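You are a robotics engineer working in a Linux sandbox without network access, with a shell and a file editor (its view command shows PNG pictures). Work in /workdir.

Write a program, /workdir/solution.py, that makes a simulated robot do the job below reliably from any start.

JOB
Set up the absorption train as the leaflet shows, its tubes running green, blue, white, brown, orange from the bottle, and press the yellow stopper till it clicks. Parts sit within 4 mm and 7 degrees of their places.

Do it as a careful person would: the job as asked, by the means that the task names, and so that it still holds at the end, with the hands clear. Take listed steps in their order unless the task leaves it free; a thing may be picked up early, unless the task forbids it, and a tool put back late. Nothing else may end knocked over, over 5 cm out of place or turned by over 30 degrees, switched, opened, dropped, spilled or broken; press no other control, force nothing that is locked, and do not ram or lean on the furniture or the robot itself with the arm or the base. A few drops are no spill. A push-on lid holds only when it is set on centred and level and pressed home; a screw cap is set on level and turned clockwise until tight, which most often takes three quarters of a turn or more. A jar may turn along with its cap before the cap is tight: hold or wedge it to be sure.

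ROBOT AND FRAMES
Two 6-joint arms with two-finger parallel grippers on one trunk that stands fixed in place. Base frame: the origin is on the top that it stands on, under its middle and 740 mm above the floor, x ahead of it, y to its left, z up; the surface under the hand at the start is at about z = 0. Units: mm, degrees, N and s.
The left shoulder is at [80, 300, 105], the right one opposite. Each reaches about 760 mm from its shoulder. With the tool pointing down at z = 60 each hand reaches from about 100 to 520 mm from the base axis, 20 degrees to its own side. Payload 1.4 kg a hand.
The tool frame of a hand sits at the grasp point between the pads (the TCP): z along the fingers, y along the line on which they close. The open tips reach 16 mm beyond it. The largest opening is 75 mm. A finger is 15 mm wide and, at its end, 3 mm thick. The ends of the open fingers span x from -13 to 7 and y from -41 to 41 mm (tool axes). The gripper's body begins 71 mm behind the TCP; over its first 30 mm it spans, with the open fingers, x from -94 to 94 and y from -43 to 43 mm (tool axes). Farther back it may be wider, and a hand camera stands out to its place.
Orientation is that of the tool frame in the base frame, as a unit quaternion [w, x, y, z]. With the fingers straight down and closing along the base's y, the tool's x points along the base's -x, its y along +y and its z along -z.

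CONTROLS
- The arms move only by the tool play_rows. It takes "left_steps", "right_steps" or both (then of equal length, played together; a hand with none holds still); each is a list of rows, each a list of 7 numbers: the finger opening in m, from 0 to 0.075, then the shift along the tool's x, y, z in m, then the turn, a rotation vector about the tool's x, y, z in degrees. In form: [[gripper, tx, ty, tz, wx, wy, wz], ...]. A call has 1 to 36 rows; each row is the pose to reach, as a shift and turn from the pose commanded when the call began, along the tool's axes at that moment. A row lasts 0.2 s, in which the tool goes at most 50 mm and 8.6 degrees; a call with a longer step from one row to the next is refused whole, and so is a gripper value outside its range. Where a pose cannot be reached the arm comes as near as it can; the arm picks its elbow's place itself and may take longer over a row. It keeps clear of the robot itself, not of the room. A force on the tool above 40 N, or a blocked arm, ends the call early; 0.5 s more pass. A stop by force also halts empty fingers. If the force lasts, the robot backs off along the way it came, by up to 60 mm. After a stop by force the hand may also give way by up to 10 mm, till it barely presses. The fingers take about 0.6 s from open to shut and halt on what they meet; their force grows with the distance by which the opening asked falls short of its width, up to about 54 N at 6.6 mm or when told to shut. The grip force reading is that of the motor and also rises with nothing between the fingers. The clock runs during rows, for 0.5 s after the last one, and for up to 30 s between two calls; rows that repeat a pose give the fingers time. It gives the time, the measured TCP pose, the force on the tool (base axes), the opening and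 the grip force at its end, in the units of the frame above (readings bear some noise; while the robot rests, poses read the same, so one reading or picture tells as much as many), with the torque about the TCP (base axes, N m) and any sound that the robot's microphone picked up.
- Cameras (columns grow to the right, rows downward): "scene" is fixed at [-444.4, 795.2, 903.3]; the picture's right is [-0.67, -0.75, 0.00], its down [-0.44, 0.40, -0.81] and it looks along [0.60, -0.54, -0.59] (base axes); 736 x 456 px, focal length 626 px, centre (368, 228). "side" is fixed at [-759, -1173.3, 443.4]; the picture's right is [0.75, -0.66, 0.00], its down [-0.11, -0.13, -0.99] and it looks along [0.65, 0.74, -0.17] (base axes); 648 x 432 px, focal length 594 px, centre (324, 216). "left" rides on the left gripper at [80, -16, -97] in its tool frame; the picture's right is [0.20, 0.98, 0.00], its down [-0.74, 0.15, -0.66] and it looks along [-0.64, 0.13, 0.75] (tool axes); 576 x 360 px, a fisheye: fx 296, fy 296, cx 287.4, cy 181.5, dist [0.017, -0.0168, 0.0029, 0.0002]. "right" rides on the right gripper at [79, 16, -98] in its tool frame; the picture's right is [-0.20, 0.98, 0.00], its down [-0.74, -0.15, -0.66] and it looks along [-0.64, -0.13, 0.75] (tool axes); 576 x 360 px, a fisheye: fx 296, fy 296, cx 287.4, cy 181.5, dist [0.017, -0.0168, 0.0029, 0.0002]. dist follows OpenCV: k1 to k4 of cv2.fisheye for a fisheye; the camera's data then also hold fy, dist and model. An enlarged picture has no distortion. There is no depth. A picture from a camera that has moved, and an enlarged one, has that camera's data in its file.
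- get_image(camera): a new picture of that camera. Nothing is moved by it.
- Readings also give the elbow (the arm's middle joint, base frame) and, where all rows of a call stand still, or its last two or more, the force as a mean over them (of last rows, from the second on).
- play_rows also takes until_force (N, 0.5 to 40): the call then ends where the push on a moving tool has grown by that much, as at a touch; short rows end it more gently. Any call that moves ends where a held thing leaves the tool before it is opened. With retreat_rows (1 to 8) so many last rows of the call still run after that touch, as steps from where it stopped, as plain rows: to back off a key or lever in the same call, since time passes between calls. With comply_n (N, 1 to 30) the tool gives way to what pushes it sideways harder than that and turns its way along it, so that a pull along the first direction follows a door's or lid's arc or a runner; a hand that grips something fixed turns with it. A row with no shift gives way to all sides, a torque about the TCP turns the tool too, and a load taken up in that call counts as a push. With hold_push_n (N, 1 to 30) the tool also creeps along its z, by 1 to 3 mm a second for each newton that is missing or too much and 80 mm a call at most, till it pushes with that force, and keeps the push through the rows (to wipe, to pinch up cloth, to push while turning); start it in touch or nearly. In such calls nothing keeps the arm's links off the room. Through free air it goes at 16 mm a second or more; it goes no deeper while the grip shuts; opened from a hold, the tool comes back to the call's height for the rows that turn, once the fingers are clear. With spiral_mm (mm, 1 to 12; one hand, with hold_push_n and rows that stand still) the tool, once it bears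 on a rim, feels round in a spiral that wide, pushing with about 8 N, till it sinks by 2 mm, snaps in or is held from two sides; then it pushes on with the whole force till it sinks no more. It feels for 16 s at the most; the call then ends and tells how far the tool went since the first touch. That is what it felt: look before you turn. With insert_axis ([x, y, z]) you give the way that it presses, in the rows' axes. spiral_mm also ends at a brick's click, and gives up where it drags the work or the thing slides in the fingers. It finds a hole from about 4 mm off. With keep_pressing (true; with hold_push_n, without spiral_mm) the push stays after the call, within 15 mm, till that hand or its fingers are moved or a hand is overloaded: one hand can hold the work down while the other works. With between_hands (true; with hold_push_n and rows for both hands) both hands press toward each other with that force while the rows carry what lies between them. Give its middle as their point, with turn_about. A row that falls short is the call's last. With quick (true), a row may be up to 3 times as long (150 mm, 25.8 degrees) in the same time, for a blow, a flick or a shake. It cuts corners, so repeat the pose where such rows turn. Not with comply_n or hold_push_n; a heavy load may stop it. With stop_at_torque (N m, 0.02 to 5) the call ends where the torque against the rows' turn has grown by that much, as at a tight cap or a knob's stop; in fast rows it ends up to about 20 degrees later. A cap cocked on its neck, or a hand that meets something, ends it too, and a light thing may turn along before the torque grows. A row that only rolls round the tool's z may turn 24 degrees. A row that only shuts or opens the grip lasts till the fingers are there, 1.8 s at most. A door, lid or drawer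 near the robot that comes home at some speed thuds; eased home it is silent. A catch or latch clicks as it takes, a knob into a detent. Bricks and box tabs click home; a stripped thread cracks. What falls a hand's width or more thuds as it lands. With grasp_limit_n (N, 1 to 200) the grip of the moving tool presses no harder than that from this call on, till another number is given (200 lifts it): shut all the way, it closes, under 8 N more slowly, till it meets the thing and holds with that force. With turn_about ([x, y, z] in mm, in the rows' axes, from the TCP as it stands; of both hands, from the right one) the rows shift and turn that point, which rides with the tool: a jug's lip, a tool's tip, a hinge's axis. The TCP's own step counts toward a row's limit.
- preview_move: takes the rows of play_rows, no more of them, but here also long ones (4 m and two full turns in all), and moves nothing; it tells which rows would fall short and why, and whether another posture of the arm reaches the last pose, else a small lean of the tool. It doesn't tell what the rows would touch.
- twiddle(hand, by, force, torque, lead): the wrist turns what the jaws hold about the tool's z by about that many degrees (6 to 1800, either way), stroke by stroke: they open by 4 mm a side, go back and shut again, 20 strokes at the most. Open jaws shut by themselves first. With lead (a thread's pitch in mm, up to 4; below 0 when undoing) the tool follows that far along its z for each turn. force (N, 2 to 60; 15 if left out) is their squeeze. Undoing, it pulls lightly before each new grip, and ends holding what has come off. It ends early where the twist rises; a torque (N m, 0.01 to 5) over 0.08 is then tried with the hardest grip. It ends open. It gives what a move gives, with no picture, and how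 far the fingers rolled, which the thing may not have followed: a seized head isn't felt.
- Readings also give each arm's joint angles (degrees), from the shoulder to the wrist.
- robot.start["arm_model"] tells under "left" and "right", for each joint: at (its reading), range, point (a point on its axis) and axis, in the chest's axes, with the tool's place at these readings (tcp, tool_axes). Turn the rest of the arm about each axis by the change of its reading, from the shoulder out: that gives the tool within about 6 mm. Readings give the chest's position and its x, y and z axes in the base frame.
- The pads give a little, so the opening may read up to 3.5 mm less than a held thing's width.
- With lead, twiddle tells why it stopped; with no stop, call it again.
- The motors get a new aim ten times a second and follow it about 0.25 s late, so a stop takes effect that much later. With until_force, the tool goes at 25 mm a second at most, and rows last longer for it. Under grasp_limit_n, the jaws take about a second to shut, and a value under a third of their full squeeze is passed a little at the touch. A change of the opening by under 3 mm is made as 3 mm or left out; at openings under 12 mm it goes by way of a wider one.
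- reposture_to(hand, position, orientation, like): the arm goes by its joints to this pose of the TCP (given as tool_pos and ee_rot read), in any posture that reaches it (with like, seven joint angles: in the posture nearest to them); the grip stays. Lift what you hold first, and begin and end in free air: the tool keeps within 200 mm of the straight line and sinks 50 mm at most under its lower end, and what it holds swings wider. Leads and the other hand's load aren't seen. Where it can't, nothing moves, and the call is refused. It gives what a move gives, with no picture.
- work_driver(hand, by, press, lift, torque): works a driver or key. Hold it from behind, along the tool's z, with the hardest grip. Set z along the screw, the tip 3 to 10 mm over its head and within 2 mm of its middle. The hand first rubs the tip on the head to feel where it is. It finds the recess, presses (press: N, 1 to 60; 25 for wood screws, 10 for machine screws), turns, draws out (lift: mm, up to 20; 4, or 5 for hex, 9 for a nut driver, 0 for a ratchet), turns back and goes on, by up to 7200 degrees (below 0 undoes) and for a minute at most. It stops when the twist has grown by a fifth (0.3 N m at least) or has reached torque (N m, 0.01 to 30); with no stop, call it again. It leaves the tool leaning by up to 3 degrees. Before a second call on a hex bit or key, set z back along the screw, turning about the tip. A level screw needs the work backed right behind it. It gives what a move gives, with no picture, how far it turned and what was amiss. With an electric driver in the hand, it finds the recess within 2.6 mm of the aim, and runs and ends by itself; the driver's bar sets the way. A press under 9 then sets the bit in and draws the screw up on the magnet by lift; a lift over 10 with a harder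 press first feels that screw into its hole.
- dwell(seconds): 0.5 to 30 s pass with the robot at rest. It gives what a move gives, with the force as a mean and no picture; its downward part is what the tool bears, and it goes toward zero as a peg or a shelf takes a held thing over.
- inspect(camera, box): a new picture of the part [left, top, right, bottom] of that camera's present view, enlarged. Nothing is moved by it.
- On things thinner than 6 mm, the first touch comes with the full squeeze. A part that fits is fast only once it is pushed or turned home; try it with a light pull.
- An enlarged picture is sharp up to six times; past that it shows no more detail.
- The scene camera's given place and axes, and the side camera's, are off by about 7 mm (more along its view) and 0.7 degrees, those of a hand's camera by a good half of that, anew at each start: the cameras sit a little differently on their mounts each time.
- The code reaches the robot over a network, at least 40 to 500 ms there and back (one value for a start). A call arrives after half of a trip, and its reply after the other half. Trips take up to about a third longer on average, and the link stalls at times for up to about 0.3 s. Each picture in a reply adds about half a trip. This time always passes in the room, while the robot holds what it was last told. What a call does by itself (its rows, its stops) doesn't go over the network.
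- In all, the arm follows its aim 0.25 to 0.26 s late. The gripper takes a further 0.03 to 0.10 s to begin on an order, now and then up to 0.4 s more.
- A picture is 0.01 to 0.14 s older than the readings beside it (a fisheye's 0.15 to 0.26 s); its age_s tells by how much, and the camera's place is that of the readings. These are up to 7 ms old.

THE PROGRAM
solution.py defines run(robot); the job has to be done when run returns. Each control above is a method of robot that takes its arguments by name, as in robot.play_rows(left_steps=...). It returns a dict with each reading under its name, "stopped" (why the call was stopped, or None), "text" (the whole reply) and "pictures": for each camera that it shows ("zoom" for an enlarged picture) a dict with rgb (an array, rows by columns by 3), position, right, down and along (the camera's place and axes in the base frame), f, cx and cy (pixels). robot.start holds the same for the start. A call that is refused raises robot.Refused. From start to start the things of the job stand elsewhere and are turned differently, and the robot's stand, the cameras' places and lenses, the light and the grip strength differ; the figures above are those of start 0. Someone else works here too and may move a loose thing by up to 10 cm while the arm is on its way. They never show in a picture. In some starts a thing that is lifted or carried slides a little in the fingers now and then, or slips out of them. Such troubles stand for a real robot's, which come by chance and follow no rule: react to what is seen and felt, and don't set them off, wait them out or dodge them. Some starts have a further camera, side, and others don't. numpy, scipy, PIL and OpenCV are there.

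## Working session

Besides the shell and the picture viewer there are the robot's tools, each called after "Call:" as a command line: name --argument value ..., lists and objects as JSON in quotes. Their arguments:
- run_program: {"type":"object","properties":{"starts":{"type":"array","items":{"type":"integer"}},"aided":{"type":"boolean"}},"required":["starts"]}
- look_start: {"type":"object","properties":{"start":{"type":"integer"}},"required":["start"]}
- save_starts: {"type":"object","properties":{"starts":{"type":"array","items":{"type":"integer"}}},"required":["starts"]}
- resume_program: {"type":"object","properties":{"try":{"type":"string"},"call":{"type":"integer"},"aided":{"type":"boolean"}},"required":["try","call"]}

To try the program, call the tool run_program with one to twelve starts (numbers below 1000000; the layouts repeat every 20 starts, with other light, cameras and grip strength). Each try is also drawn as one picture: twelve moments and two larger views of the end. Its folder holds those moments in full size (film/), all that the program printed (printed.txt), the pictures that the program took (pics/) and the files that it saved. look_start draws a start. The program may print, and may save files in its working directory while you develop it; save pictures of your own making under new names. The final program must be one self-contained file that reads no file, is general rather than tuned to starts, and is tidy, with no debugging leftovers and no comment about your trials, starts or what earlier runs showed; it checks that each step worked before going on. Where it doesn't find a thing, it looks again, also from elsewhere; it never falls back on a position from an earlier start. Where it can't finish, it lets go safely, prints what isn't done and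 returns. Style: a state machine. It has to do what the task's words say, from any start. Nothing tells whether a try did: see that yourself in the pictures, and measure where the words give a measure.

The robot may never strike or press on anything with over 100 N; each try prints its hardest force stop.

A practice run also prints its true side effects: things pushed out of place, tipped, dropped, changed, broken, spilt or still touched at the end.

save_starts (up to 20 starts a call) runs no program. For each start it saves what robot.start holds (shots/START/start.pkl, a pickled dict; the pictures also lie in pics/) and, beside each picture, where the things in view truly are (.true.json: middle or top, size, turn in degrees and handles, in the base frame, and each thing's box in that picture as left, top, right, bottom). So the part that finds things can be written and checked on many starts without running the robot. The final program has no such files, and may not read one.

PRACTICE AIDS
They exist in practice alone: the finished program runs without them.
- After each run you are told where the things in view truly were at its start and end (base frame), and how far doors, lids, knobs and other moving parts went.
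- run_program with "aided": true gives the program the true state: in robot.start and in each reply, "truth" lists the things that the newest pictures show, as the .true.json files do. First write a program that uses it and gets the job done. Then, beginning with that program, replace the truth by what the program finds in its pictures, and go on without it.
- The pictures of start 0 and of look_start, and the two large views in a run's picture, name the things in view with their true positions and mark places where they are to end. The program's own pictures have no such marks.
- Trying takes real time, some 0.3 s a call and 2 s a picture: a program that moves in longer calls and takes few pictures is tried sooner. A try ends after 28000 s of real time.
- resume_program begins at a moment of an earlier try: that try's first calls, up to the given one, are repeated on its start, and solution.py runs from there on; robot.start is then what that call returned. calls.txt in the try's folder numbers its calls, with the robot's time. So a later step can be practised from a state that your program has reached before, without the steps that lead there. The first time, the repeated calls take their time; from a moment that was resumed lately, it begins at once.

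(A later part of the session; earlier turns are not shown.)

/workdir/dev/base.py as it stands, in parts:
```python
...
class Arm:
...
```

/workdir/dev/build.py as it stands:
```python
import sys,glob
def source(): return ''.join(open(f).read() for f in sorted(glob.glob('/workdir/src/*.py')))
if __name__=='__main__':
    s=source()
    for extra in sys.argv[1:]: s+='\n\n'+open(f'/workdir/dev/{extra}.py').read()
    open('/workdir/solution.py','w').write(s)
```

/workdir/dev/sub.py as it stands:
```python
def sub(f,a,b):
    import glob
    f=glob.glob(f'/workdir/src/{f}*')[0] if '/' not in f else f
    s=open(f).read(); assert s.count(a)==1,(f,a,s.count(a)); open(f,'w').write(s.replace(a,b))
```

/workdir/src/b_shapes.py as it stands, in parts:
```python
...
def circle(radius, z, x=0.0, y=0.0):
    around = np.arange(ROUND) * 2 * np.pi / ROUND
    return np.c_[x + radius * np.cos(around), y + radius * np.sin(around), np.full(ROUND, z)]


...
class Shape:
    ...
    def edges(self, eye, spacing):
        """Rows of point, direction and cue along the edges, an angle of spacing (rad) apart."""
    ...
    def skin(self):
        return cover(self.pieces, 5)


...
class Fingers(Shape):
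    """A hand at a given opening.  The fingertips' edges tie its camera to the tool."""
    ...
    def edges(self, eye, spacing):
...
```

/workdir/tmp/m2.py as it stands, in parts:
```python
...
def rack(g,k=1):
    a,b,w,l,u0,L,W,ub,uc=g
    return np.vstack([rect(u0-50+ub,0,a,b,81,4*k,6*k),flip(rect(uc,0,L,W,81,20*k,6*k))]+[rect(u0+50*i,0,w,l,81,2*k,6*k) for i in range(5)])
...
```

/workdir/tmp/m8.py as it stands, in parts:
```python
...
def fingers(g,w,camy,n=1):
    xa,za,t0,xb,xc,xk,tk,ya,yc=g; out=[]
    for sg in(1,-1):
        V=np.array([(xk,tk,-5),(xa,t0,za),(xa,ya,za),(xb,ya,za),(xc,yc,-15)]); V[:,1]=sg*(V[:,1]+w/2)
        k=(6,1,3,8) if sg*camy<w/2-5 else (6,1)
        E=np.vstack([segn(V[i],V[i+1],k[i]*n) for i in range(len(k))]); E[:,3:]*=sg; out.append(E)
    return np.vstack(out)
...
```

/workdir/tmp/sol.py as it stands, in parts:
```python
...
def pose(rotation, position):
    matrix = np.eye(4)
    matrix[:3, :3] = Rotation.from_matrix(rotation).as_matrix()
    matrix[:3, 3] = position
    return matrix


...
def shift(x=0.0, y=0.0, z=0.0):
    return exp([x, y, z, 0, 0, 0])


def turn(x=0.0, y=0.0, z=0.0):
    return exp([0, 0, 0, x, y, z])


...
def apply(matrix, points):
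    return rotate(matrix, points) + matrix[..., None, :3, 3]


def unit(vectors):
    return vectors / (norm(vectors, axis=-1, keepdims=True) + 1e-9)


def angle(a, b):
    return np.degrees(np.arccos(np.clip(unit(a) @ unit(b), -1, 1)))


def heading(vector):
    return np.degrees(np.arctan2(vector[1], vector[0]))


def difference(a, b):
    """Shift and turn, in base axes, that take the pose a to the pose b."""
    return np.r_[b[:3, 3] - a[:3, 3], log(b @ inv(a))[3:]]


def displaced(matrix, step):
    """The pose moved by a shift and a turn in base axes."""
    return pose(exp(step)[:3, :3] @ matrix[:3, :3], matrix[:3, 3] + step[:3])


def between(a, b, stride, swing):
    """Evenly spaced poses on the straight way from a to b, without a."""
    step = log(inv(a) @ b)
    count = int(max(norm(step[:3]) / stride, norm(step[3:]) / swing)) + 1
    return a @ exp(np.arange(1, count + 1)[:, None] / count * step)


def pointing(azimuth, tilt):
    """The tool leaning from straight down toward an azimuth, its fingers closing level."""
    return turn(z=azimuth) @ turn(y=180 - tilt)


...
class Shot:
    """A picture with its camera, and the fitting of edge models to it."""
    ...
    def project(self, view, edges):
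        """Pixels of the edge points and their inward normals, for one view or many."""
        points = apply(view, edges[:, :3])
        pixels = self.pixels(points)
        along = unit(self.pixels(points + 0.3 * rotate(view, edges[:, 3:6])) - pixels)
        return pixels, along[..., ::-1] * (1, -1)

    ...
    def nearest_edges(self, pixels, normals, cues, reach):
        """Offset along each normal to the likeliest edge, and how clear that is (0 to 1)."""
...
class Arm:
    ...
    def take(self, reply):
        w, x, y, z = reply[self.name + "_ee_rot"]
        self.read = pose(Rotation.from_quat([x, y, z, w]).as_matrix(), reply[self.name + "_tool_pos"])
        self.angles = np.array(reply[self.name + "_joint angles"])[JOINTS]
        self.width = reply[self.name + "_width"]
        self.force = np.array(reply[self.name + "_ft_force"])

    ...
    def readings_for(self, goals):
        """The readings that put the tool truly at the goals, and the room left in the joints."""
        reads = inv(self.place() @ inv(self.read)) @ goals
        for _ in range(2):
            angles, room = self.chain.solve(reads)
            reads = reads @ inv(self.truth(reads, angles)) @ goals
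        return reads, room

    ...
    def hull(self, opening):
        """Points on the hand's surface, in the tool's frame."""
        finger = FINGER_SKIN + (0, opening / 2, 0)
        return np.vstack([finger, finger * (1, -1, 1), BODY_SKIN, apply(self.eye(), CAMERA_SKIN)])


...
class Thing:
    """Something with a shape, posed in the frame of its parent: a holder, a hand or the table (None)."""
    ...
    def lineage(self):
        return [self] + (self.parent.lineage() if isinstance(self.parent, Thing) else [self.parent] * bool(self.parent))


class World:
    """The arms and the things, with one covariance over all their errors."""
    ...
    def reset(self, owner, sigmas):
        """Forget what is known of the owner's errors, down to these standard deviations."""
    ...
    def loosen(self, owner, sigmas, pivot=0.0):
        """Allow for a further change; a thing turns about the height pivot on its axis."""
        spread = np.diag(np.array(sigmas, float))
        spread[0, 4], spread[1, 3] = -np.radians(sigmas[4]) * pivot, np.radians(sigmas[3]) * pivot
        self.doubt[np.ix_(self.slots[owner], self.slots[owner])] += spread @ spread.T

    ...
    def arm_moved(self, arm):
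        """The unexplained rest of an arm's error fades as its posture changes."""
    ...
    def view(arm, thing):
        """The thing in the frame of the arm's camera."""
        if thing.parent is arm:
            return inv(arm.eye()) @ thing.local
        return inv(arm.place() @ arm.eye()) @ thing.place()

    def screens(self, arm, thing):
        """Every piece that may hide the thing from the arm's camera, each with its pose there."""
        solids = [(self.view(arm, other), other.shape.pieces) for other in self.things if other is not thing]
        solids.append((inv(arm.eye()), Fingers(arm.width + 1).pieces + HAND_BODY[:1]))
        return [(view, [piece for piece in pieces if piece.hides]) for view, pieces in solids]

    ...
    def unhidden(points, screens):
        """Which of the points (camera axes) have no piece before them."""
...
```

```bash
cd /workdir && cat > src/f_planning.py <<'E'
# ----------------------------------------------------------------- planning

class Trouble(Exception):
    """A step didn't work out."""


class Space:
    """The free space over the bench."""

    AMPLE = 22.0

    def __init__(self, world, ignored=None):
        standing = [thing for thing in world.things if thing is not ignored and thing.parent not in world.arms]
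        self.tree = cKDTree(np.vstack([MAST_SKIN] + [apply(thing.place(), thing.shape.skin) for thing in standing]))
        self.floor = world.unknown_below

    def clearance(self, tools, points):
        """For each tool pose, how far the points that ride with the tool keep from everything."""
        placed = apply(tools, points)
        distance = self.tree.query(placed, distance_upper_bound=self.AMPLE)[0]
        return np.minimum(np.minimum(distance, placed[..., 2] - self.floor).min(-1), self.AMPLE)


def detours(start, goal):
    """Ways from the start to the goal as lists of corners, the shortest first."""
    ways = [[goal]]
    for _ in range(250):
        lower, upper = sorted((start[2, 3], goal[2, 3]))
        height, scatter = RANDOM.uniform(lower, upper + 110), RANDOM.choice((0, 15, 50))
        way = []
        for share in ((0,), (1,), (0.5,), (0, 1), (0, 1), (0.15, 0.85))[RANDOM.integers(6)]:
            corner = start @ exp(share * log(inv(start) @ goal))
            way.append(shift(*RANDOM.normal(0, scatter, 2), height - corner[2, 3]) @ corner
                       @ turn(y=-RANDOM.uniform(0, 0.25 * scatter)))
        ways.append(way + [goal])
    return sorted(ways, key=lambda way: sum(norm(b[:3, 3] - a[:3, 3]) for a, b in zip([start] + way, way)))


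def find_way(arm, goal, space, points):
    """The corners of a clear way that the arm can go, or None."""
    start = arm.place()
    ends = space.clearance(np.array([start, goal]), points)
    for way in detours(start, goal):
        path = np.vstack([between(a, b, 12, 5) for a, b in zip([start] + way, way)])
        travelled = [norm(path[:, :3, 3] - end[:3, 3], axis=1) for end in (start, goal)]
        need = np.minimum(np.min(ends[:, None] + 0.25 * np.array(travelled), axis=0), space.AMPLE) - 2
        if arm.readings_for(path)[1].min() > 0.3 and (space.clearance(path, points) > need).all():
            return way
    return None


def viewpoints(arm, spot, space, swing=0.0):
    """Tool poses from which the spot shows below the fingertips, the best first."""
    outward = heading(spot - arm.chain.foot)
    options = list(itertools.product(range(-80, 81, 10), (20, 25, 30, 40), range(230, 400, 30)))
    options.sort(key=lambda option: abs(option[0] - swing) + 1.5 * option[1] + 0.2 * abs(option[2] - 290))
    tools = np.array([shift(*spot) @ pointing(outward + azimuth, tilt)
                      @ shift(*-apply(arm.eye(), distance * unit(np.array([[0, -0.3, 1]])))[0])
                      for azimuth, tilt, distance in options])
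    for tool in tools[arm.readings_for(tools)[1] > 3]:
        if space.clearance(tool, arm.hull(WIDE_OPEN)) > 15:
            yield tool


class Grip:
    """A way to hold a part: the point held, its width, the spot on the pads, and the hand's directions."""

    def __init__(self, point, width, pad, azimuths, tilts, cost=0.0):
        self.point, self.width, self.opening = np.array(point, float), width, min(width + 16, WIDE_OPEN)
        options = list(itertools.product(azimuths, tilts))
        self.tools = np.array([shift(*point) @ pointing(*option) @ shift(*-np.array(pad)) for option in options])
        self.costs = np.array([cost + 0.1 * tilt for _, tilt in options])


AROUND = np.arange(0, 360, 7.5)
SOCKET_GRIPS = [Grip((0, y, HEIGHT - 7), 20.8, (0, 0, 4), AROUND, range(25, 56, 5), 1) for y in (-NECK, NECK)]
GRIPS = {
    TUBE: SOCKET_GRIPS,
    BOTTLE: SOCKET_GRIPS + [Grip((0, 0, 88), 40, (0, 0, 0), (90, 270), range(20, 51, 5), -3)],
    BRIDGE: [Grip((0, 0, 44), 13, (-3, 0, 2), (0, 180), np.arange(35, 61, 2.5))],
    GUARD: [Grip((0, 0, 62), 18, (0, 0, 4), AROUND, range(30, 71, 5))],
    FUNNEL: [Grip((0, 0, 97), 20.8, (0, 0, 7), AROUND, range(40, 81, 5))],
    STOPPER: [Grip((0, 0, 27), 16, (1, 0, 11), AROUND, np.arange(30, 66, 2.5))],
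}


def raised(place, heights):
    return np.array([shift(z=height) @ place for height in heights])


def choose_grasp(arm, world, part, lift, seat, entry):
    """The best grip, tool pose in the part's frame and turn of the part on its seat, or None."""
    space, options = Space(world, part), []
    for grip, flip in itertools.product(GRIPS[part.shape], (np.eye(4), turn(z=180))):
        stations = np.vstack([raised(part.place(), (0, HOVER, lift)), raised(seat @ flip, (0, HOVER, entry))])
        tools = stations @ grip.tools[:, None]
        near = np.flatnonzero((tools[:, :, :3, 2] * unit(tools[:, :, :3, 3] - arm.chain.foot))[..., :2].sum(-1).min(1) > 0)
        if len(near):
            rooms = arm.readings_for(tools[near].reshape(-1, 4, 4))[1].reshape(len(near), -1).min(1)
            options += [(grip.costs[i] + 0.6 * max(0, 9 - room), grip, grip.tools[i], flip, tools[i])
                        for i, room in zip(near, rooms) if room > 1.5]
    best, least = None, np.inf
    for cost, grip, grasp, flip, tools in sorted(options, key=lambda option: option[0]):
        if cost < least:
            clearance = space.clearance(tools, arm.hull(grip.opening)).min()
            if clearance > 3.5 and cost + 0.8 * max(0, 11 - clearance) < least:
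                best, least = (grip, grasp, flip), cost + 0.8 * max(0, 11 - clearance)
    return best


E
cat > src/g_motion.py <<'E'
# --------------------------------------------------------- moving and looking

class Hands:
    """Moves the arms to true poses and takes pictures into the world model."""

    def __init__(self, robot):
        self.robot = robot
        self.left, self.right = Arm(robot.start, "left"), Arm(robot.start, "right")
        self.world = World([self.left, self.right])
        self.heard = ""

    def play(self, arm, commands, **options):
        """Command the poses row by row.  Gives whether the arm got through them."""
        for first in range(0, len(commands), 36):
            part = np.array(commands[first:first + 36])
            steps = log(inv(arm.command) @ part) / (1000, 1000, 1000, 1, 1, 1)
            rows = np.c_[np.full(len(part), arm.opening / 1000), steps].tolist()
            reply = self.robot.play_rows(**{arm.name + "_steps": rows}, **options)
            arm.take(reply)
            self.world.arm_moved(arm)
            self.heard = reply["text"]
            if reply["stopped"] or any("out of reach" in key for key in reply):
                arm.command = arm.read
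                return False
            arm.command = part[-1]
        return True

    def set_opening(self, arm, opening, **options):
        arm.opening = opening
        self.play(arm, [arm.command] * 3, **options)

    def travel(self, arm, goal):
        """Go to the goal by a clear way."""
        points = [arm.hull(max(arm.width, arm.opening))]
        points += [apply(thing.local, thing.shape.skin) for thing in self.world.things if thing.parent is arm]
        way = find_way(arm, goal, Space(self.world), np.vstack(points))
        if way is None:
            raise Trouble(f"no clear way for the {arm.name} arm")
        commands = [arm.command]
        for corner in arm.readings_for(np.array(way))[0]:
            commands += list(between(commands[-1], corner, 32, 7)) + [corner]
        if not self.play(arm, commands[1:]) and norm(difference(arm.place(), goal)[:3]) > 10:
            raise Trouble(f"the {arm.name} arm was stopped on its way")

    def glide(self, arm, goal, stride=12, **options):
        """Go straight to the goal, keeping the lead that the command has over the tool."""
        lead = difference(arm.read, arm.command)
        reads = arm.readings_for(between(arm.place(), goal, stride, 5))[0]
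        return self.play(arm, [displaced(read, lead) for read in reads], **options)

    def settle(self, arm, goal, tip=np.eye(4), within=0.7):
        """Work the joints' friction out, till the point tip on the tool is where the goal puts it."""
        for _ in range(5):
            miss = difference(arm.place() @ tip, goal @ tip)
            if norm(miss[:3]) < within and norm(miss[3:]) < 0.8:
                return
            miss[3:] *= norm(miss[3:]) > 0.6
            self.glide(arm, displaced(arm.place() @ tip, miss) @ inv(tip))

    def picture(self, arm, focus=None):
        """A picture of the hand's camera, enlarged round the points focus (base frame) if they allow it."""
        if focus is not None:
            pixels = arm.fisheye.pixels(apply(inv(arm.place() @ arm.eye()), focus)).clip(0, arm.fisheye.size)
            side = int(np.clip(np.ptp(pixels, axis=0).max() + 40, 150, arm.fisheye.size[1] - 2))
            corner = ((pixels.min(0) + pixels.max(0) - side) / 2).clip(1, arm.fisheye.size - side - 1).astype(int)
            box = [*corner.tolist(), *(corner + side).tolist()]
            return Shot(self.robot.inspect(camera=arm.name, box=box)["pictures"]["zoom"])
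        return Shot(self.robot.get_image(camera=arm.name)["pictures"][arm.name])

    def look(self, arm, things, focus=None):
        """Take a picture and fit the things to it.  Gives the picture and those things that showed."""
        shot = self.picture(arm, focus)
        return shot, [thing for thing in things if self.world.locate(arm, shot, thing)]

    def sight_fingers(self, arm, shot):
        """Find the camera's place on the hand from the fingertips."""
        arm.fingers.shape = Fingers(arm.width)
        return self.world.locate(arm, shot, arm.fingers, least=0.6)


E
python3 - <<'E'
import sys; sys.path.insert(0,'/workdir/dev')
from sub import sub
sub('e_','''        self.doubt = np.zeros((0, 0))
        for arm in arms:
            self.reset(arm, arm.DOUBT)
''','''        self.doubt = np.zeros((0, 0))
        self.unknown_below = 135.0
        for arm in arms:
            arm.fingers = Thing("fingers", None, arm, np.eye(4))
            self.reset(arm, arm.DOUBT)
            self.reset(arm.fingers, np.zeros(6))
''')
sub('f_','''class Trouble(Exception):''','''HOVER = 30.0            # height over a grasp from which the hand comes down, and to which it withdraws


class Trouble(Exception):''')
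E
cat > src/h_task.py <<'E'
# ----------------------------------------------------------------- the task

ORDER = ["green", "blue", "white", "brown", "orange"]
FILLINGS = np.array([(45, 100, 60), (60, 75, 150), (205, 205, 195), (90, 60, 45), (200, 115, 50)])
IN_SLOT, IN_CUP = [0.5, 0.5, 0.7, 1, 1, 1], [0.4, 0.4, 0.3, 1.2, 1.2, 0.6]
SQUEEZE = 30


class Seat:
    """Where a part goes: a place in a holder, or one or two sockets given as (vessel, point)."""

    def __init__(self, holder, local, depth, sockets=()):
        self.holder, self.local, self.depth, self.sockets = holder, local, depth, sockets

    def place(self):
        place = self.holder.place() @ self.local
        if len(self.sockets) == 2:
            first, second = [apply(vessel.place(), np.array([point]))[0] for vessel, point in self.sockets]
            along = unit(second - first)
            across = unit(np.cross(place[:3, 2], along))
            return pose(np.c_[along, across, np.cross(along, across)], (first + second) / 2)
        return place

    def marks(self):
        """The things to look at in order to know the place, the largest first."""
        return list(dict.fromkeys(self.holder.lineage()[::-1] + [vessel for vessel, _ in self.sockets]))


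class Step:
    def __init__(self, arm, part, seat, lift):
        self.arm, self.part, self.seat, self.lift = arm, part, seat, lift
        self.grip = self.grasp = self.flip = None
        self.tries = 0

    def target(self):
        return self.seat.place() @ self.flip


class State(enum.Enum):
    SURVEY, APPROACH, GRASP, LIFT, CARRY, INSERT, RELEASE, CHECK, NEXT, GIVE_UP, DONE = range(11)


class Assembly:
    """The state machine.  Each state is the method of that name, which gives the next state."""

    def __init__(self, robot):
        self.hands = Hands(robot)
        self.world, self.left, self.right = self.hands.world, self.hands.left, self.hands.right
        self.steps, self.state = [], State.SURVEY

    def run(self):
        while self.state is not State.DONE:
            try:
                self.state = getattr(self, self.state.name.lower())()
            except Trouble as trouble:
                print(f"{self.state.name.lower()}: {trouble}")
                self.state = State.GIVE_UP

    @property
    def step(self):
        return self.steps[0]

    # Finding things

    def add(self, name, shape, parent, local, sigmas, pivot=0.0):
        return self.world.put(Thing(name, shape, parent, local), parent, local, sigmas, pivot)

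    def visit(self, arm, thing, swing):
        """Bring the thing into the view of the arm's camera, from a direction that differs by the swing."""
        spot = thing.place()[:3, 3] + (0, 0, 0.7 * thing.shape.skin[:, 2].max())
        for tool in itertools.islice(viewpoints(arm, spot, Space(self.world), swing), 1):
            self.hands.travel(arm, tool)
            return True
        return False

    def seek(self, arm, thing, reach, turned):
        """Search for a thing round the place where it is thought to be, till two views agree on it."""
        parent, local = thing.parent, thing.local
        for swing, grown in ((0, 1), (35, 1), (-35, 1.3), (60, 1.5), (-60, 1.5)):
            self.world.put(thing, parent, local, [reach * grown, reach * grown, 0, 0, 0, turned * grown])
            if self.visit(arm, thing, swing):
                shot = self.hands.picture(arm)
                self.hands.sight_fingers(arm, shot)
                if self.world.locate(arm, shot, thing, anywhere=True) and self.confirm(arm, thing, 30 - swing):
                    return
        raise Trouble(f"the {thing.name} wasn't found")

    def confirm(self, arm, thing, swing):
        if not self.visit(arm, thing, swing):
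            return False
        shot = self.hands.picture(arm)
        self.hands.sight_fingers(arm, shot)
        return self.world.locate(arm, shot, thing)

    def name_tubes(self, tubes):
        """Tell the tubes by the colours of their fillings."""
        colours = {tube: [] for tube in tubes}
        filling = np.array([(0, y, z) for y in (-NECK, NECK) for z in range(58, 88, 2)])
        for swing in (0, 30, -30, 55, -55):
            self.visit(self.left, self.stand, swing)
            shot, seen = self.hands.look(self.left, [self.stand] + tubes)
            for tube in set(tubes) & set(seen):
                points = apply(self.world.view(self.left, tube), filling)
                colour = shot.colour(points[self.world.unhidden(points, self.world.screens(self.left, tube))])
                colours[tube] += [] if colour is None else [colour]
            if all(colours.values()):
                seen = np.log([np.mean(colours[tube], axis=0) + 5 for tube in tubes])
                known = np.log(FILLINGS + 5)
                seen -= seen.mean(0) - known.mean(0)
                order = min(itertools.permutations(range(5)), key=lambda order: norm(seen[list(order)] - known))
                for colour, index in zip(ORDER, order):
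                    tubes[index].name = colour + " tube"
                return [tubes[index] for index in order]
        raise Trouble("the tubes' colours couldn't be told")

    def park(self, arm):
        side = np.sign(arm.chain.foot[1])
        self.hands.travel(arm, shift(*arm.chain.foot) @ turn(z=35 * side) @ shift(270, 0, 250) @ pointing(0, 40))

    # States

    def survey(self):
        left, right = self.left, self.right
        for arm in (left, right):
            outward = heading(arm.read[:3, 3] - arm.chain.foot)
            goal = shift(*arm.read[:2, 3], 205) @ pointing(outward, 28)
            self.hands.play(arm, between(arm.command, goal, 25, 7))
        across = turn(z=-90)
        self.stand = self.add("tube stand", STAND, None, shift(330, 400) @ across, np.zeros(6))
        tubes = [self.add("tube", TUBE, self.stand, slot, IN_SLOT, 40) for slot in STAND_SLOTS]
        self.seek(left, self.stand, 65, 6)
        bottle = self.add("bottle", BOTTLE, self.stand, shift(0, -115, TRAY_FLOOR), np.zeros(6))
        self.seek(left, bottle, 30, 10)
        tubes = self.name_tubes(tubes)
        self.rack = self.add("rack", RACK, None, shift(270, self.stand.place()[1, 3] - 330) @ across, np.zeros(6))
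        self.seek(left, self.rack, 55, 6)
        self.park(left)
        self.tray = self.add("tray", TRAY, None, self.rack.place() @ shift(325, 35), np.zeros(6))
        bridges = [self.add("bridge", BRIDGE, self.tray, shift(*cup, 5), IN_CUP, PLUG) for cup in BRIDGE_CUPS]
        guard, funnel, stopper = [
            self.add(name, shape, self.tray, shift(*cup, 5), IN_CUP[:5] + [0], PLUG) for name, shape, cup in
            (("guard tube", GUARD, GUARD_CUP), ("funnel", FUNNEL, FUNNEL_CUP), ("stopper", STOPPER, STOPPER_CUP))]
        self.seek(right, self.tray, 45, 8)
        if sum(bool(self.confirm(right, self.rack, swing)) for swing in (0, 35)) == 0:
            self.seek(right, self.rack, 45, 8)
        self.world.unknown_below = 0.0
        self.park(right)

        vessels, neck = [bottle] + tubes, HEIGHT - PLUG
        for index, vessel in enumerate(vessels):
            seat = Seat(self.rack, shift((index - 2.5) * PITCH, 0, RACK_FLOOR), RACK_TOP - RACK_FLOOR)
            self.steps.append(Step(left, vessel, seat, 20 if vessel is bottle else STAND_TOP + 10))
        for bridge, index in zip(bridges, (1, 3, 0, 2, 4)):
            y = NECK if index % 2 else -NECK
            sockets = [(vessel, (0, y, neck)) for vessel in vessels[index:index + 2]]
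            seat = Seat(self.rack, shift((index - 2) * PITCH, y, RACK_FLOOR + neck), PLUG, sockets)
            self.steps.append(Step(right, bridge, seat, HOVER))
        for part, holder, local in ((guard, tubes[-1], shift(0, NECK, neck)), (funnel, bottle, shift(0, NECK, neck)),
                                    (stopper, funnel, shift(z=104 - PLUG))):
            self.steps.append(Step(right, part, Seat(holder, local, PLUG), HOVER))
        return State.APPROACH

    def approach(self):
        """Choose a grasp, go over it and find the part anew."""
        step, arm, part = self.step, self.step.arm, self.step.part
        choice = choose_grasp(arm, self.world, part, step.lift, step.seat.place(), step.seat.depth + 15)
        if choice is None:
            raise Trouble(f"no grasp found for the {part.name}")
        step.grip, step.grasp, step.flip = choice
        arm.opening = step.grip.opening
        self.hands.travel(arm, shift(z=HOVER) @ part.place() @ step.grasp)
        if part not in self.hands.look(arm, part.lineage()[::-1], apply(part.place(), part.shape.skin))[1]:
            raise Trouble(f"the {part.name} isn't where it was")
        return State.GRASP

    def grasp(self):
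        step, arm, part = self.step, self.step.arm, self.step.part
        self.hands.settle(arm, shift(z=HOVER) @ part.place() @ step.grasp, within=2)
        self.hands.glide(arm, part.place() @ step.grasp)
        shot, _ = self.hands.look(arm, [part], apply(part.place(), part.shape.skin))
        self.hands.sight_fingers(arm, shot)
        self.hands.settle(arm, part.place() @ step.grasp)
        held = inv(arm.place()) @ part.place()
        self.hands.set_opening(arm, 0, grasp_limit_n=SQUEEZE)
        if not -4.5 < arm.width - step.grip.width < 2.5:
            raise Trouble(f"the fingers didn't close on the {part.name}")
        self.world.put(part, arm, held, [1.2, 1.2, 1.2, 2, 2, 2], step.grip.point[2])
        return State.LIFT

    def lift(self):
        step, arm, part = self.step, self.step.arm, self.step.part
        self.hands.glide(arm, shift(z=step.lift) @ arm.place())
        if not self.hands.look(arm, [part], apply(part.place(), part.shape.skin))[1]:
            raise Trouble(f"the {part.name} isn't in the hand")
        return State.CARRY

    def over_seat(self, height):
        """The tool's pose that holds the part this high over its seat."""
        return shift(z=height) @ self.step.target() @ inv(self.step.part.local)

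    def look_at_seat(self):
        step, arm, part = self.step, self.step.arm, self.step.part
        mouth = apply(step.target(), part.shape.skin[part.shape.skin[:, 2] < step.seat.depth]) + (0, 0, -10)
        focus = None if step.seat.depth > PLUG else np.vstack([mouth, apply(part.place(), part.shape.skin)])
        self.world.loosen(part, [0.3, 0.3, 0.3, 0.5, 0.5, 0.5], step.grip.point[2])
        return self.hands.look(arm, step.seat.marks() + [part], focus)[1]

    def carry(self):
        step, arm = self.step, self.step.arm
        goal = self.over_seat(step.seat.depth + 15)
        if step.seat.depth > PLUG:
            goal = shift(*-45 * unit(goal[:2, 2])) @ goal
        self.hands.travel(arm, goal)
        seen = self.look_at_seat()
        if step.part not in seen or step.seat.holder not in seen:
            raise Trouble(f"the {step.part.name} and its place aren't both seen")
        return State.INSERT

    def insert(self):
        step, arm, part = self.step, self.step.arm, self.step.part
        depth = step.seat.depth
        self.hands.glide(arm, self.over_seat(depth + 12))
        self.hands.glide(arm, self.over_seat(depth + 5))
        self.look_at_seat()
        self.hands.settle(arm, self.over_seat(depth + 4), part.local)
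        for height in np.r_[np.arange(depth - 2, 0, -6 if depth == PLUG else -13), 0, -3]:
            self.hands.glide(arm, self.over_seat(height), 6)
            if difference(self.over_seat(height), arm.place())[2] > 5:
                raise Trouble(f"the {part.name} doesn't go in")
        self.look_at_seat()
        return State.RELEASE

    def release(self):
        step, arm, part = self.step, self.step.arm, self.step.part
        self.hands.play(arm, between(arm.command, arm.read, 6, 3))
        local = inv(step.seat.holder.place()) @ step.target()
        self.hands.set_opening(arm, step.grip.opening)
        self.world.put(part, step.seat.holder, local, [1, 1, 1.5, 1.5, 1.5, 1.5], step.seat.depth)
        self.hands.glide(arm, shift(z=HOVER) @ arm.place())
        return State.CHECK

    def check(self):
        step, arm, part = self.step, self.step.arm, self.step.part
        if part not in self.hands.look(arm, step.seat.marks() + [part], apply(part.place(), part.shape.skin))[1]:
            raise Trouble(f"the {part.name} isn't on its seat")
        print(f"{part.name} placed", difference(step.target(), part.place()).round(1))
        return State.NEXT

    def next(self):
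        done = self.steps.pop(0)
        if not self.steps or self.step.arm is not done.arm:
            self.park(done.arm)
        return State.APPROACH if self.steps else State.DONE

    def give_up(self):
        print("Not done:", ", ".join(step.part.name for step in self.steps))
        return State.DONE


def run(robot):
    Assembly(robot).run()
E
cat > dev/tail.py <<'E'
# ---- development hooks
import pickle, time, os, io, traceback
np.set_printoptions(precision=1, suppress=True, linewidth=200)
SHARED = {n: v for n, v in list(globals().items()) if isinstance(v, Shape)}
SHARED.update({f"grip{n}{i}": g for n, s in list(SHARED.items()) for i, g in enumerate(GRIPS.get(s, []))})
class _P(pickle.Pickler):
    def persistent_id(s, o):
        if isinstance(o, Spy): return "robot"
        if isinstance(o, (Shape, Grip)):
            for n, v in SHARED.items():
                if v is o: return n
        if isinstance(o, State): return "state:" + o.name
        if isinstance(o, type) and globals().get(o.__name__) is o: return "class:" + o.__name__
    def reducer_override(s, o):
        if isinstance(o, Shot): return (Shot, (o.picture,))
        return NotImplemented
class _U(pickle.Unpickler):
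    robot = None
    def persistent_load(s, n):
        if n == "robot": return s.robot
        if n.startswith("state:"): return State[n[6:]]
        if n.startswith("class:"): return globals()[n[6:]]
        return SHARED[n]
def dump(o, name):
    with open(name, "wb") as f: _P(f).dump(o)
def undump(name, robot=None):
    u = _U(open(name, "rb")); u.robot = robot; return u.load()
class Spy:
    def __init__(s, robot): s.robot, s.start, s.Refused, s.calls, s.truth, s.time = robot, robot.start, robot.Refused, 0, {}, 0
    def __getattr__(s, n):
        f = getattr(s.robot, n)
        def call(**k):
            s.calls += 1
            r = f(**k); s.last = r; s.time = r.get("time", s.time)
            if r.get("truth"): s.truth = r["truth"]
            return r
        return call
DEV = type("D", (), dict(n=0, fits=[], shot=None, spy=None, verbose=1, a=None))
_shot = Shot.__init__
def shot_init(s, p): _shot(s, p); s.picture = p
Shot.__init__ = shot_init
def draw(world, arm, shot, fits):
    im = shot.rgb.copy()
    for t, share, anywhere in fits:
        v = world.view(arm, t); E = world.edges(shot, t, v, world.screens(arm, t) if t in world.things else [], anywhere)
        if len(E) == 0: continue
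        u, n = shot.project(v, E); d, c = shot.nearest_edges(u, n, E[:, 6:], 2)
        for p, ok in zip(u, c * np.exp(-d * d)):
            cv2.circle(im, (int(p[0] * 16), int(p[1] * 16)), 10, (0, 255, 255) if ok > 0.4 else (255, 0, 255) if share else (255, 0, 0), -1, cv2.LINE_AA, 4)
    return np.ascontiguousarray(im[::-1, ::-1])
_pic = Hands.picture
def picture(s, arm, focus=None):
    shot = _pic(s, arm, focus); DEV.n = DEV.spy.calls; DEV.fits = []
    dump((DEV.a, arm, shot), f"look{DEV.n:03d}.pkl"); return shot
Hands.picture = picture
_loc = World.locate
def locate(s, arm, shot, thing, anywhere=False, **k):
    before = s.view(arm, thing); t = time.time(); r = _loc(s, arm, shot, thing, anywhere, **k)
    if DEV.spy is None: return r
    DEV.fits.append((thing, r, anywhere)); d = log(inv(before) @ s.view(arm, thing))
    print(f"    [{DEV.n}] {arm.name[0]} {thing.name} {r:.2f} d={d}" + (f" {time.time()-t:.0f}s" if time.time() - t > 1 else ""))
    im = draw(s, arm, shot, DEV.fits)
    cv2.putText(im, f"{DEV.n} " + " ".join(f"{t.name[:6]}:{r:.2f}" for t, r, _ in DEV.fits), (3, 14), 0, 0.45, (255, 255, 0), 1, cv2.LINE_AA)
    cv2.imwrite(f"o{DEV.n:03d}.jpg", im[..., ::-1], [1, 92]); return r
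World.locate = locate
_play = Hands.play
def play(s, arm, commands, **k):
    goal = commands[-1]; start = arm.read; r = _play(s, arm, commands, **k); last = DEV.spy.last
    extra = {a: b for a, b in last.items() if not any(w in a for w in ("left", "right", "chest", "pictures", "text", "time", "truth")) and b}
    if DEV.verbose or not r or extra:
        print(f"  ({DEV.spy.calls}) {arm.name[0]} n={len(commands)} at {arm.place()[:3, 3]} lag {difference(goal, arm.read)} F {arm.force} w {arm.width} g {last[arm.name + '_gripper_force']}", k or "", "" if r else "SHORT " + str([a for a in last if "reach" in a]), extra or "")
    return r
Hands.play = play
def wrap(name):
    f = getattr(Assembly, name)
    def g(s):
        dump((s, DEV.spy.calls), f"state{DEV.spy.calls:03d}.pkl")
        print(f"== {name} {s.step.part.name if s.steps else ''} call {DEV.spy.calls} t={DEV.spy.time}")
        if STOP_AT and s.steps and STOP_AT(s, name): return State.DONE
        r = f(s)
        if name == "approach" and s.step.grip is not None:
            z = (s.step.part.place() @ s.step.grasp)[:3, 2]; print(f"   grasp az {heading(z):.0f} tilt {angle(z, np.array([0, 0, -1])):.0f} point {s.step.grip.point}")
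        return r
    setattr(Assembly, name, g)
for st in State:
    if st is not State.DONE: wrap(st.name.lower())
RESUME, STOP_AT, AFTER = None, None, None
def run(robot):
    DEV.spy = spy = Spy(robot)
    try:
        if RESUME:
            a, spy.calls = undump(RESUME, spy)
        else:
            a = Assembly(spy)
        DEV.a = a; a.run()
        if AFTER: AFTER(a)
    except Exception: traceback.print_exc(file=__import__("sys").stdout)
    print("real", time.process_time())
E
python3 - <<'E'
s=open('/workdir/dev/build.py').read()
s=s.replace("s+='\\n\\n'+open(f'/workdir/dev/{extra}.py').read()","s+='\\n\\n'+(open(f'/workdir/dev/{extra}.py').read() if extra.isidentifier() else extra+'\\n')")
open('/workdir/dev/build.py','w').write(s)
E
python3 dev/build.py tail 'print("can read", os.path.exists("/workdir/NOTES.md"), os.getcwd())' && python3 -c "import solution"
```

```text
can read True /workdir
```

Call:
run_program --starts '[0]'

```text
start 0: the program ran to its end; ended at 82 s after 47 calls; force stops 0; side effects: at bottle is still touched; picture: runs/007_start0/film.png
truly, at the start (base frame, mm): absorption rack middle [319.0, 65.0, 41.0], turned -92.0 degrees; two-necked bottle middle [265.0, 389.0, 64.0], turned -88.0 degrees; green absorption tube middle [388.0, 348.0, 63.0], turned -88.0 degrees; blue absorption tube middle [382.0, 486.0, 63.0], turned -88.0 degrees; white absorption tube middle [390.0, 302.0, 63.0], turned -88.0 degrees; brown absorption tube middle [384.0, 440.0, 63.0], turned -88.0 degrees; orange absorption tube middle [386.0, 394.0, 63.0], turned -88.0 degrees; glass bridge middle [270.0, -202.0, 30.0], turned -90.0 degrees; glass bridge middle [270.0, -318.0, 30.0], turned -90.0 degrees; glass bridge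 middle [330.0, -202.0, 30.0], turned -90.0 degrees; glass bridge middle [330.0, -318.0, 30.0], turned -90.0 degrees; glass bridge middle [390.0, -202.0, 30.0], turned -90.0 degrees; guard tube middle [450.0, -310.0, 49.0], turned -90.0 degrees; dropping funnel middle [450.0, -210.0, 57.0], turned -90.0 degrees; funnel stopper middle [390.0, -318.0, 21.0], turned 90.0 degrees; bridge tray middle [355.0, -260.0, 9.0], turned -90.0 degrees
truly, at the end (base frame, mm): absorption rack middle [319.0, 65.0, 41.0], turned -92.0 degrees; two-necked bottle middle [324.0, 189.0, 141.0], turned -94.0 degrees; green absorption tube middle [388.0, 348.0, 63.0], turned -88.0 degrees; blue absorption tube middle [382.0, 486.0, 63.0], turned -88.0 degrees; white absorption tube middle [390.0, 302.0, 63.0], turned -88.0 degrees; brown absorption tube middle [384.0, 440.0, 63.0], turned -88.0 degrees; orange absorption tube middle [386.0, 394.0, 63.0], turned -88.0 degrees; glass bridge middle [270.0, -202.0, 30.0], turned -90.0 degrees; glass bridge middle [270.0, -318.0, 30.0], turned -90.0 degrees; glass bridge middle [330.0, -202.0, 30.0], turned -90.0 degrees; glass bridge middle [330.0, -318.0, 30.0], turned -90.0 degrees; glass bridge middle [390.0, -202.0, 30.0], turned -90.0 degrees; guard tube middle [450.0, -310.0, 49.0], turned -90.0 degrees; dropping funnel middle [450.0, -210.0, 57.0], turned -90.0 degrees; funnel stopper middle [390.0, -318.0, 21.0], turned 90.0 degrees; absorption tube tray middle [335.0, 392.0, 27.0], turned -88.0 degrees
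6  0.4  0.3  0.4 -0. ]
    [28] l bottle 0.58 d=[ 0.3  2.2 -0.  -0.  -0.3 -0.6]
   grasp az 2 tilt 20 point [ 0.  0. 88.]
== grasp bottle call 28 t=53.7
  (29) l n=1 at [271.3 377.2 121.9] lag [-1.3  0.6 -0.6 -0.2  0.6  0.2] F [-0.2  0.1 -0.3] w 56.0 g 0.1   
  (30) l n=3 at [273.2 376.9  92.6] lag [-0.4 -0.3  0.1 -0.   0.3  0.2] F [ 1.1 -0.2  2.2] w 56.0 g 0.1   
    [31] l bottle 0.58 d=[-1.8  2.  -0.6  0.5  0.3 -0.1]
    [31] l fingers 0.00 d=[ 0.  0.  0.  0.  0. -0.]
  (32) l n=1 at [272.2 378.   92.8] lag [ 0.1 -0.9  0.9  0.3  0.   0. ] F [ 0.3 -0.7  0.9] w 56.0 g 0.1   
  (33) l n=1 at [271.6 378.7  91.5] lag [ 0.  -1.   0.4  0.3  0.1  0. ] F [ 1.3  0.  -0.3] w 56.0 g 0.1   
  (34) l n=3 at [270.8 379.5  90.4] lag [-0.8 -0.3 -0.6 -0.1  0.  -0. ] F [ 0.5 -0.2  0.8] w 39.5 g 26.6 {'grasp_limit_n': 30}  
== lift bottle call 34 t=62.5
  (35) l n=2 at [270.7 380.  107. ] lag [-1.   0.2 -3.8 -0.3  0.6  0. ] F [-0.4 -1.1 -3. ] w 39.5 g 26.8   
    [36] l bottle 0.61 d=[-0.7  1.6  1.2  0.4  0.1  1.2]
== carry bottle call 36 t=63.9
  (37) l n=10 at [275.9 187.5 176.3] lag [-2.6  0.  -5.2  0.   0.5 -0.1] F [-0.4  0.8 -2. ] w 39.5 g 26.9   
    [38] l rack 0.81 d=[ 2.7  1.3 -0.5  0.3 -0.  -0.2]
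    [38] l bottle 0.58 d=[-0.2 -0.4 -0.  -0.1  0.2 -0.7]
== insert bottle call 38 t=69.4
  (39) l n=5 at [323.9 185.2 180.7] lag [-4.6  2.2 -3.4  0.7  1.1 -0.3] F [-2.3 -0.5 -3.8] w 39.5 g 27.3   
  (40) l n=1 at [328.3 183.2 173.6] lag [-1.9  2.3 -2.2  0.7  0.9 -0. ] F [ 0.1  0.2 -0.3] w 39.5 g 26.7   
    [41] l rack 0.77 d=[-0.2  0.6  0.4  0.1 -0.   0.3]
    [41] l bottle 0.54 d=[ 0.3  0.1  0.   0.1 -0.2  0.6]
  (42) l n=1 at [325.3 182.9 171. ] lag [-1.8  2.  -2.5  0.4  0.9  0.2] F [ 0.9 -1.  -0.9] w 39.5 g 26.5   
  (43) l n=1 at [324.4 183.9 171.1] lag [-2.5  2.3 -2.7  0.5  0.9  0.2] F [ 1.6 -0.7 -0.7] w 39.5 g 26.8   
  (44) l n=1 at [324.4 183.4 171.1] lag [-3.3  2.2 -3.   0.5  0.9  0.2] F [ 0.4  0.1 -1.1] w 39.5 g 26.4   
  (45) l n=1 at [324.5 183.8 171.2] lag [-3.9  2.4 -3.1  0.5  0.9  0.2] F [ 0.2 -0.8 -2. ] w 39.5 g 26.8   
  (46) l n=1 at [326.3 182.2 168.1] lag [-2.7  1.4 -0.5  0.1  0.6 -0. ] F [ 1.8 -0.2  0.8] w 39.5 g 26.7   
  (47) l n=3 at [325.4 182.6 166.8] lag [-2.2  0.8 13.6 -0.7 -1.4 -0.3] F [0.4 0.6 8.8] w 39.5 g 27.2   
insert: the bottle doesn't go in
== give_up bottle call 47 t=81.4
Not done: bottle, green tube, blue tube, white tube, brown tube, orange tube, bridge, bridge, bridge, bridge, bridge, guard tube, funnel, stopper
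real 9.433524366
```

```bash
cd /workdir && head -n 62 runs/007_start0/printed.txt | cut -c1-170; ls runs/007_start0; cat > dev/m.py <<'E'
import sys,glob,cv2,numpy as np
# usage: m.py run cols scale n n n ...   (overlays; p123 = raw picture; f3 = film)
run=glob.glob(f'/workdir/runs/{int(sys.argv[1]):03d}_*')[0]; cols=int(sys.argv[2]); sc=float(sys.argv[3]); ims=[]
for n in sys.argv[4:]:
    if n[0]=='f': im=cv2.imread(sorted(glob.glob(run+'/film/*.*g'))[int(n[1:])])
    else: im=cv2.imread(f'{run}/o{int(n):03d}.jpg')
    ims.append(cv2.resize(im,None,fx=sc,fy=sc,interpolation=cv2.INTER_AREA if sc<1 else cv2.INTER_CUBIC))
w=max(i.shape[1] for i in ims); rows=[]
for k in range(0,len(ims),cols):
    r=ims[k:k+cols]; W=np.zeros((max(i.shape[0] for i in r),w*cols,3),np.uint8)
    for j,i in enumerate(r): W[:i.shape[0],j*w:j*w+i.shape[1]]=i
    rows.append(W)
cv2.imwrite('/workdir/tmp/a.png',np.vstack(rows))
E
python3 dev/m.py 7 3 1 28 31 36 38 41
```

```text
can read True /workdir/runs/007_start0
== survey  call 0 t=0
  (1) l n=5 at [396.6 297.  205.9] lag [ 1.4  1.   0.9 -0.2  0.3  0.2] F [2.  0.6 1.3] w 74.9 g 0.1   
  (2) r n=5 at [ 400.2 -296.8  204.1] lag [ 1.4 -0.9 -0.9  0.1  0.3 -0.1] F [2.1 0.3 1.7] w 74.9 g 0.0   
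  (3) l n=7 at [247.6 362.5 183.8] lag [ 0.8  1.8  2.3  0.2 -0.3  0.2] F [ 0.3 -0.6  1.2] w 74.9 g 0.0   
    [4] l fingers 0.95 d=[ 5.7 -4.7  1.2  0.1  0.1 -0. ]
    [4] l tube stand 0.66 d=[ 14.1  44.4 -15.   -4.9  -0.3   0.9]
  (5) l n=5 at [342.  309.9 178.3] lag [-2.  -1.6  0.1 -0.2 -0.2 -0.1] F [-1.6  0.5 -0.4] w 74.9 g 0.0   
    [6] l fingers 0.82 d=[ 0. -0.  0.  0.  0. -0.]
    [6] l tube stand 0.64 d=[-0.7 -0.9 -2.   0.3 -0.2 -0.3]
  (7) l n=5 at [241.1 362.3 184.9] lag [ 0.5  1.7 -0.1  0.1 -0.4  0.1] F [ 2.1 -0.9  1.9] w 74.9 g 0.1   
    [8] l fingers 0.76 d=[ 0. -0. -0. -0. -0. -0.]
    [8] l bottle 0.66 d=[ 7.4 -9.9  0.7 -0.2 -0.9  0.8]
  (9) l n=6 at [251.3 334.2 185.6] lag [-0.6 -0.7  0.  -0.5  0.1 -0.1] F [-1.5  0.3 -0.5] w 74.9 g 0.0   
    [10] l fingers 0.82 d=[ 0.  0. -0.  0.  0.  0.]
    [10] l bottle 0.67 d=[ 4.1 -2.4 -0.6 -0.9 -0.9  0. ]
  (11) l n=7 at [309.  348.4 177.3] lag [-2.8 -0.3 -1.1  0.   0.5  0.2] F [ 0.1 -0.3  0.1] w 74.9 g 0.1   
    [12] l tube stand 0.83 d=[-0.9  0.3  0.8  0.4  0.4  0. ]
    [12] l tube 0.75 d=[-0.2 -0.1  0.  -0.6  0.5  0. ]
    [12] l tube 0.69 d=[ 0.   0.2  0.5 -0.3  0.3  0.2]
    [12] l tube 0.79 d=[-0.1 -0.1  0.5 -0.4  0.2  0.3]
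    [12] l tube 0.71 d=[ 0.  -0.1  0.4 -0.3 -0.1  0.1]
    [12] l tube 0.84 d=[ 0.2 -0.1  0.2 -0.4 -0.2  0.2]
  (13) l n=11 at [197.  121.6 196.6] lag [-0.5  3.2 -0.4  0.4  0.5  0.1] F [ 0.1  0.1 -0.7] w 74.9 g 0.1   
    [14] l fingers 0.89 d=[-0.  0. -0.  0.  0.  0.]
    [14] l rack 0.77 d=[-3.  53.5  3.5  0.4 -0.8 -4.7]
  (15) l n=7 at [224.9  67.3 198.7] lag [ 1.2  0.5  1.3 -0.2  0.1  0. ] F [ 0.4  0.5 -0.2] w 74.9 g 0.0   
    [16] l fingers 0.98 d=[ 0. -0. -0.  0. -0. -0.]
    [16] l rack 0.76 d=[ 0.9  1.8  1.   0.3 -0.5 -0. ]
  (17) l n=14 at [281.2 455.8 248.8] lag [-0.4  0.6 -1.3 -0.2  0.4 -0.1] F [-1.8 -0.1 -4.1] w 74.9 g 0.1   
  (18) r n=7 at [ 215.3 -271.1  179.3] lag [ 1.7 -0.1  1.5  0.6 -0.4 -0.2] F [0.3 0.3 0.3] w 74.9 g 0.0   
    [19] r fingers 0.89 d=[-7.4 -1.3  3.  -0.  -0.   0.1]
    [19] r tray 0.86 d=[-16.3  33.8   8.6   2.3  -0.5   7.1]
  (20) r n=6 at [ 261.8 -314.2  175.4] lag [ 0.2  0.1 -2.1 -0.   0.  -0.5] F [-0.3  0.1 -0.9] w 74.9 g 0.0   
    [21] r fingers 0.95 d=[-0.   0.   0.1 -0.   0.   0. ]
    [21] r tray 0.88 d=[ 3.6  0.  -0.2  0.2 -0.2 -0.1]
  (22) r n=11 at [262.2  -8.  202.3] lag [-1.6 -1.5  1.5  0.5  0.  -0.1] F [-2.3 -2.3 -2.2] w 74.9 g 0.1   
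    [23] r fingers 0.91 d=[ 0.   0.  -0.1  0.   0.   0. ]
    [23] r rack 0.76 d=[-10.1 -16.3   2.   -0.2   0.5   3.7]
  (24) r n=6 at [302.4 -24.7 201.7] lag [-1.1 -0.4  1.   0.2 -0.5 -0.3] F [-0.9 -0.1 -0.2] w 74.9 g 0.0   
    [25] r fingers 0.87 d=[-0.  0.  0.  0.  0.  0.]
    [25] r rack 0.94 d=[ 0.1 -0.7  0.8 -0.3  0.2 -0. ]
  (26) r n=19 at [ 279.7 -454.8  246.5] lag [-1.4 -0.2 -3.7  0.3  0.2  0.1] F [ 0.2 -0.5 -0.1] w 74.9 g 0.0   
== approach bottle call 26 t=50.6
  (27) l n=9 at [271.2 380.9 121.4] lag [-0.2  1.4 -0.6 -0.   0.3  0.2] F [0.5 0.  0.5] w 56.0 g 0.0   
    [28] l tube stand 0.79 d=[ 0.7  0.6  0.4  0.3  0.4 -0. ]
    [28] l bottle 0.58 d=[ 0.3  2.2 -0.  -0.  -0.3 -0.6]
   grasp az 2 tilt 20 point [ 0.  0. 88.]
== grasp bottle call 28 t=53.7
  (29) l n=1 at [271.3 377.2 121.9] lag [-1.3  0.6 -0.6 -0.2  0.6  0.2] F [-0.2  0.1 -0.3] w 56.0 g 0.1   
  (30) l n=3 at [273.2 376.9  92.6] lag [-0.4 -0.3  0.1 -0.   0.3  0.2] F [ 1.1 -0.2  2.2] w 56.0 g 0.1   
    [31] l bottle 0.58 d=[-1.8  2.  -0.6  0.5  0.3 -0.1]
    [31] l fingers 0.00 d=[ 0.  0.  0.  0.  0. -0.]
  (32) l n=1 at [272.2 378.   92.8] lag [ 0.1 -0.9  0.9  0.3  0.   0. ] F [ 0.3 -0.7  0.9] w 56.0 g 0.1   
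  (33) l n=1 at [271.6 378.7  91.5] lag [ 0.  -1.   0.4  0.3  0.1  0. ] F [ 1.3  0.  -0.3] w 56.0 g 0.1   
  (34) l n=3 at [270.8 379.5  90.4] lag [-0.8 -0.3 -0.6 -0.1  0.  -0. ] F [ 0.5 -0.2  0.8] w 39.5 g 26.6 {'grasp_limit_n': 30}  
== lift bottle call 34 t=62.5
  (35) l n=2 at [270.7 380.  107. ] lag [-1.   0.2 -3.8 -0.3  0.6  0. ] F [-0.4 -1.1 -3. ] w 39.5 g 26.8   
    [36] l bottle 0.61 d=[-0.7  1.6  1.2  0.4  0.1  1.2]
== carry bottle call 36 t=63.9
  (37) l n=10 at [275.9 187.5 176.3] lag [-2.6  0.  -5.2  0.   0.5 -0.1] F [-0.4  0.8 -2. ] w 39.5 g 26.9   
    [38] l rack 0.81 d=[ 2.7  1.3 -0.5  0.3 -0.  -0.2]
calls.txt
film
film.png
look004.pkl
look006.pkl
look008.pkl
look010.pkl
look012.pkl
look014.pkl
look016.pkl
look019.pkl
look021.pkl
look023.pkl
look025.pkl
look028.pkl
look031.pkl
look036.pkl
look038.pkl
look041.pkl
o004.jpg
o006.jpg
o008.jpg
o010.jpg
o012.jpg
o014.jpg
o016.jpg
o019.jpg
o021.jpg
o023.jpg
o025.jpg
o028.jpg
o031.jpg
o036.jpg
o038.jpg
o041.jpg
pics
printed.txt
solution.py
state000.pkl
state026.pkl
state028.pkl
state034.pkl
state036.pkl
state038.pkl
state047.pkl
```

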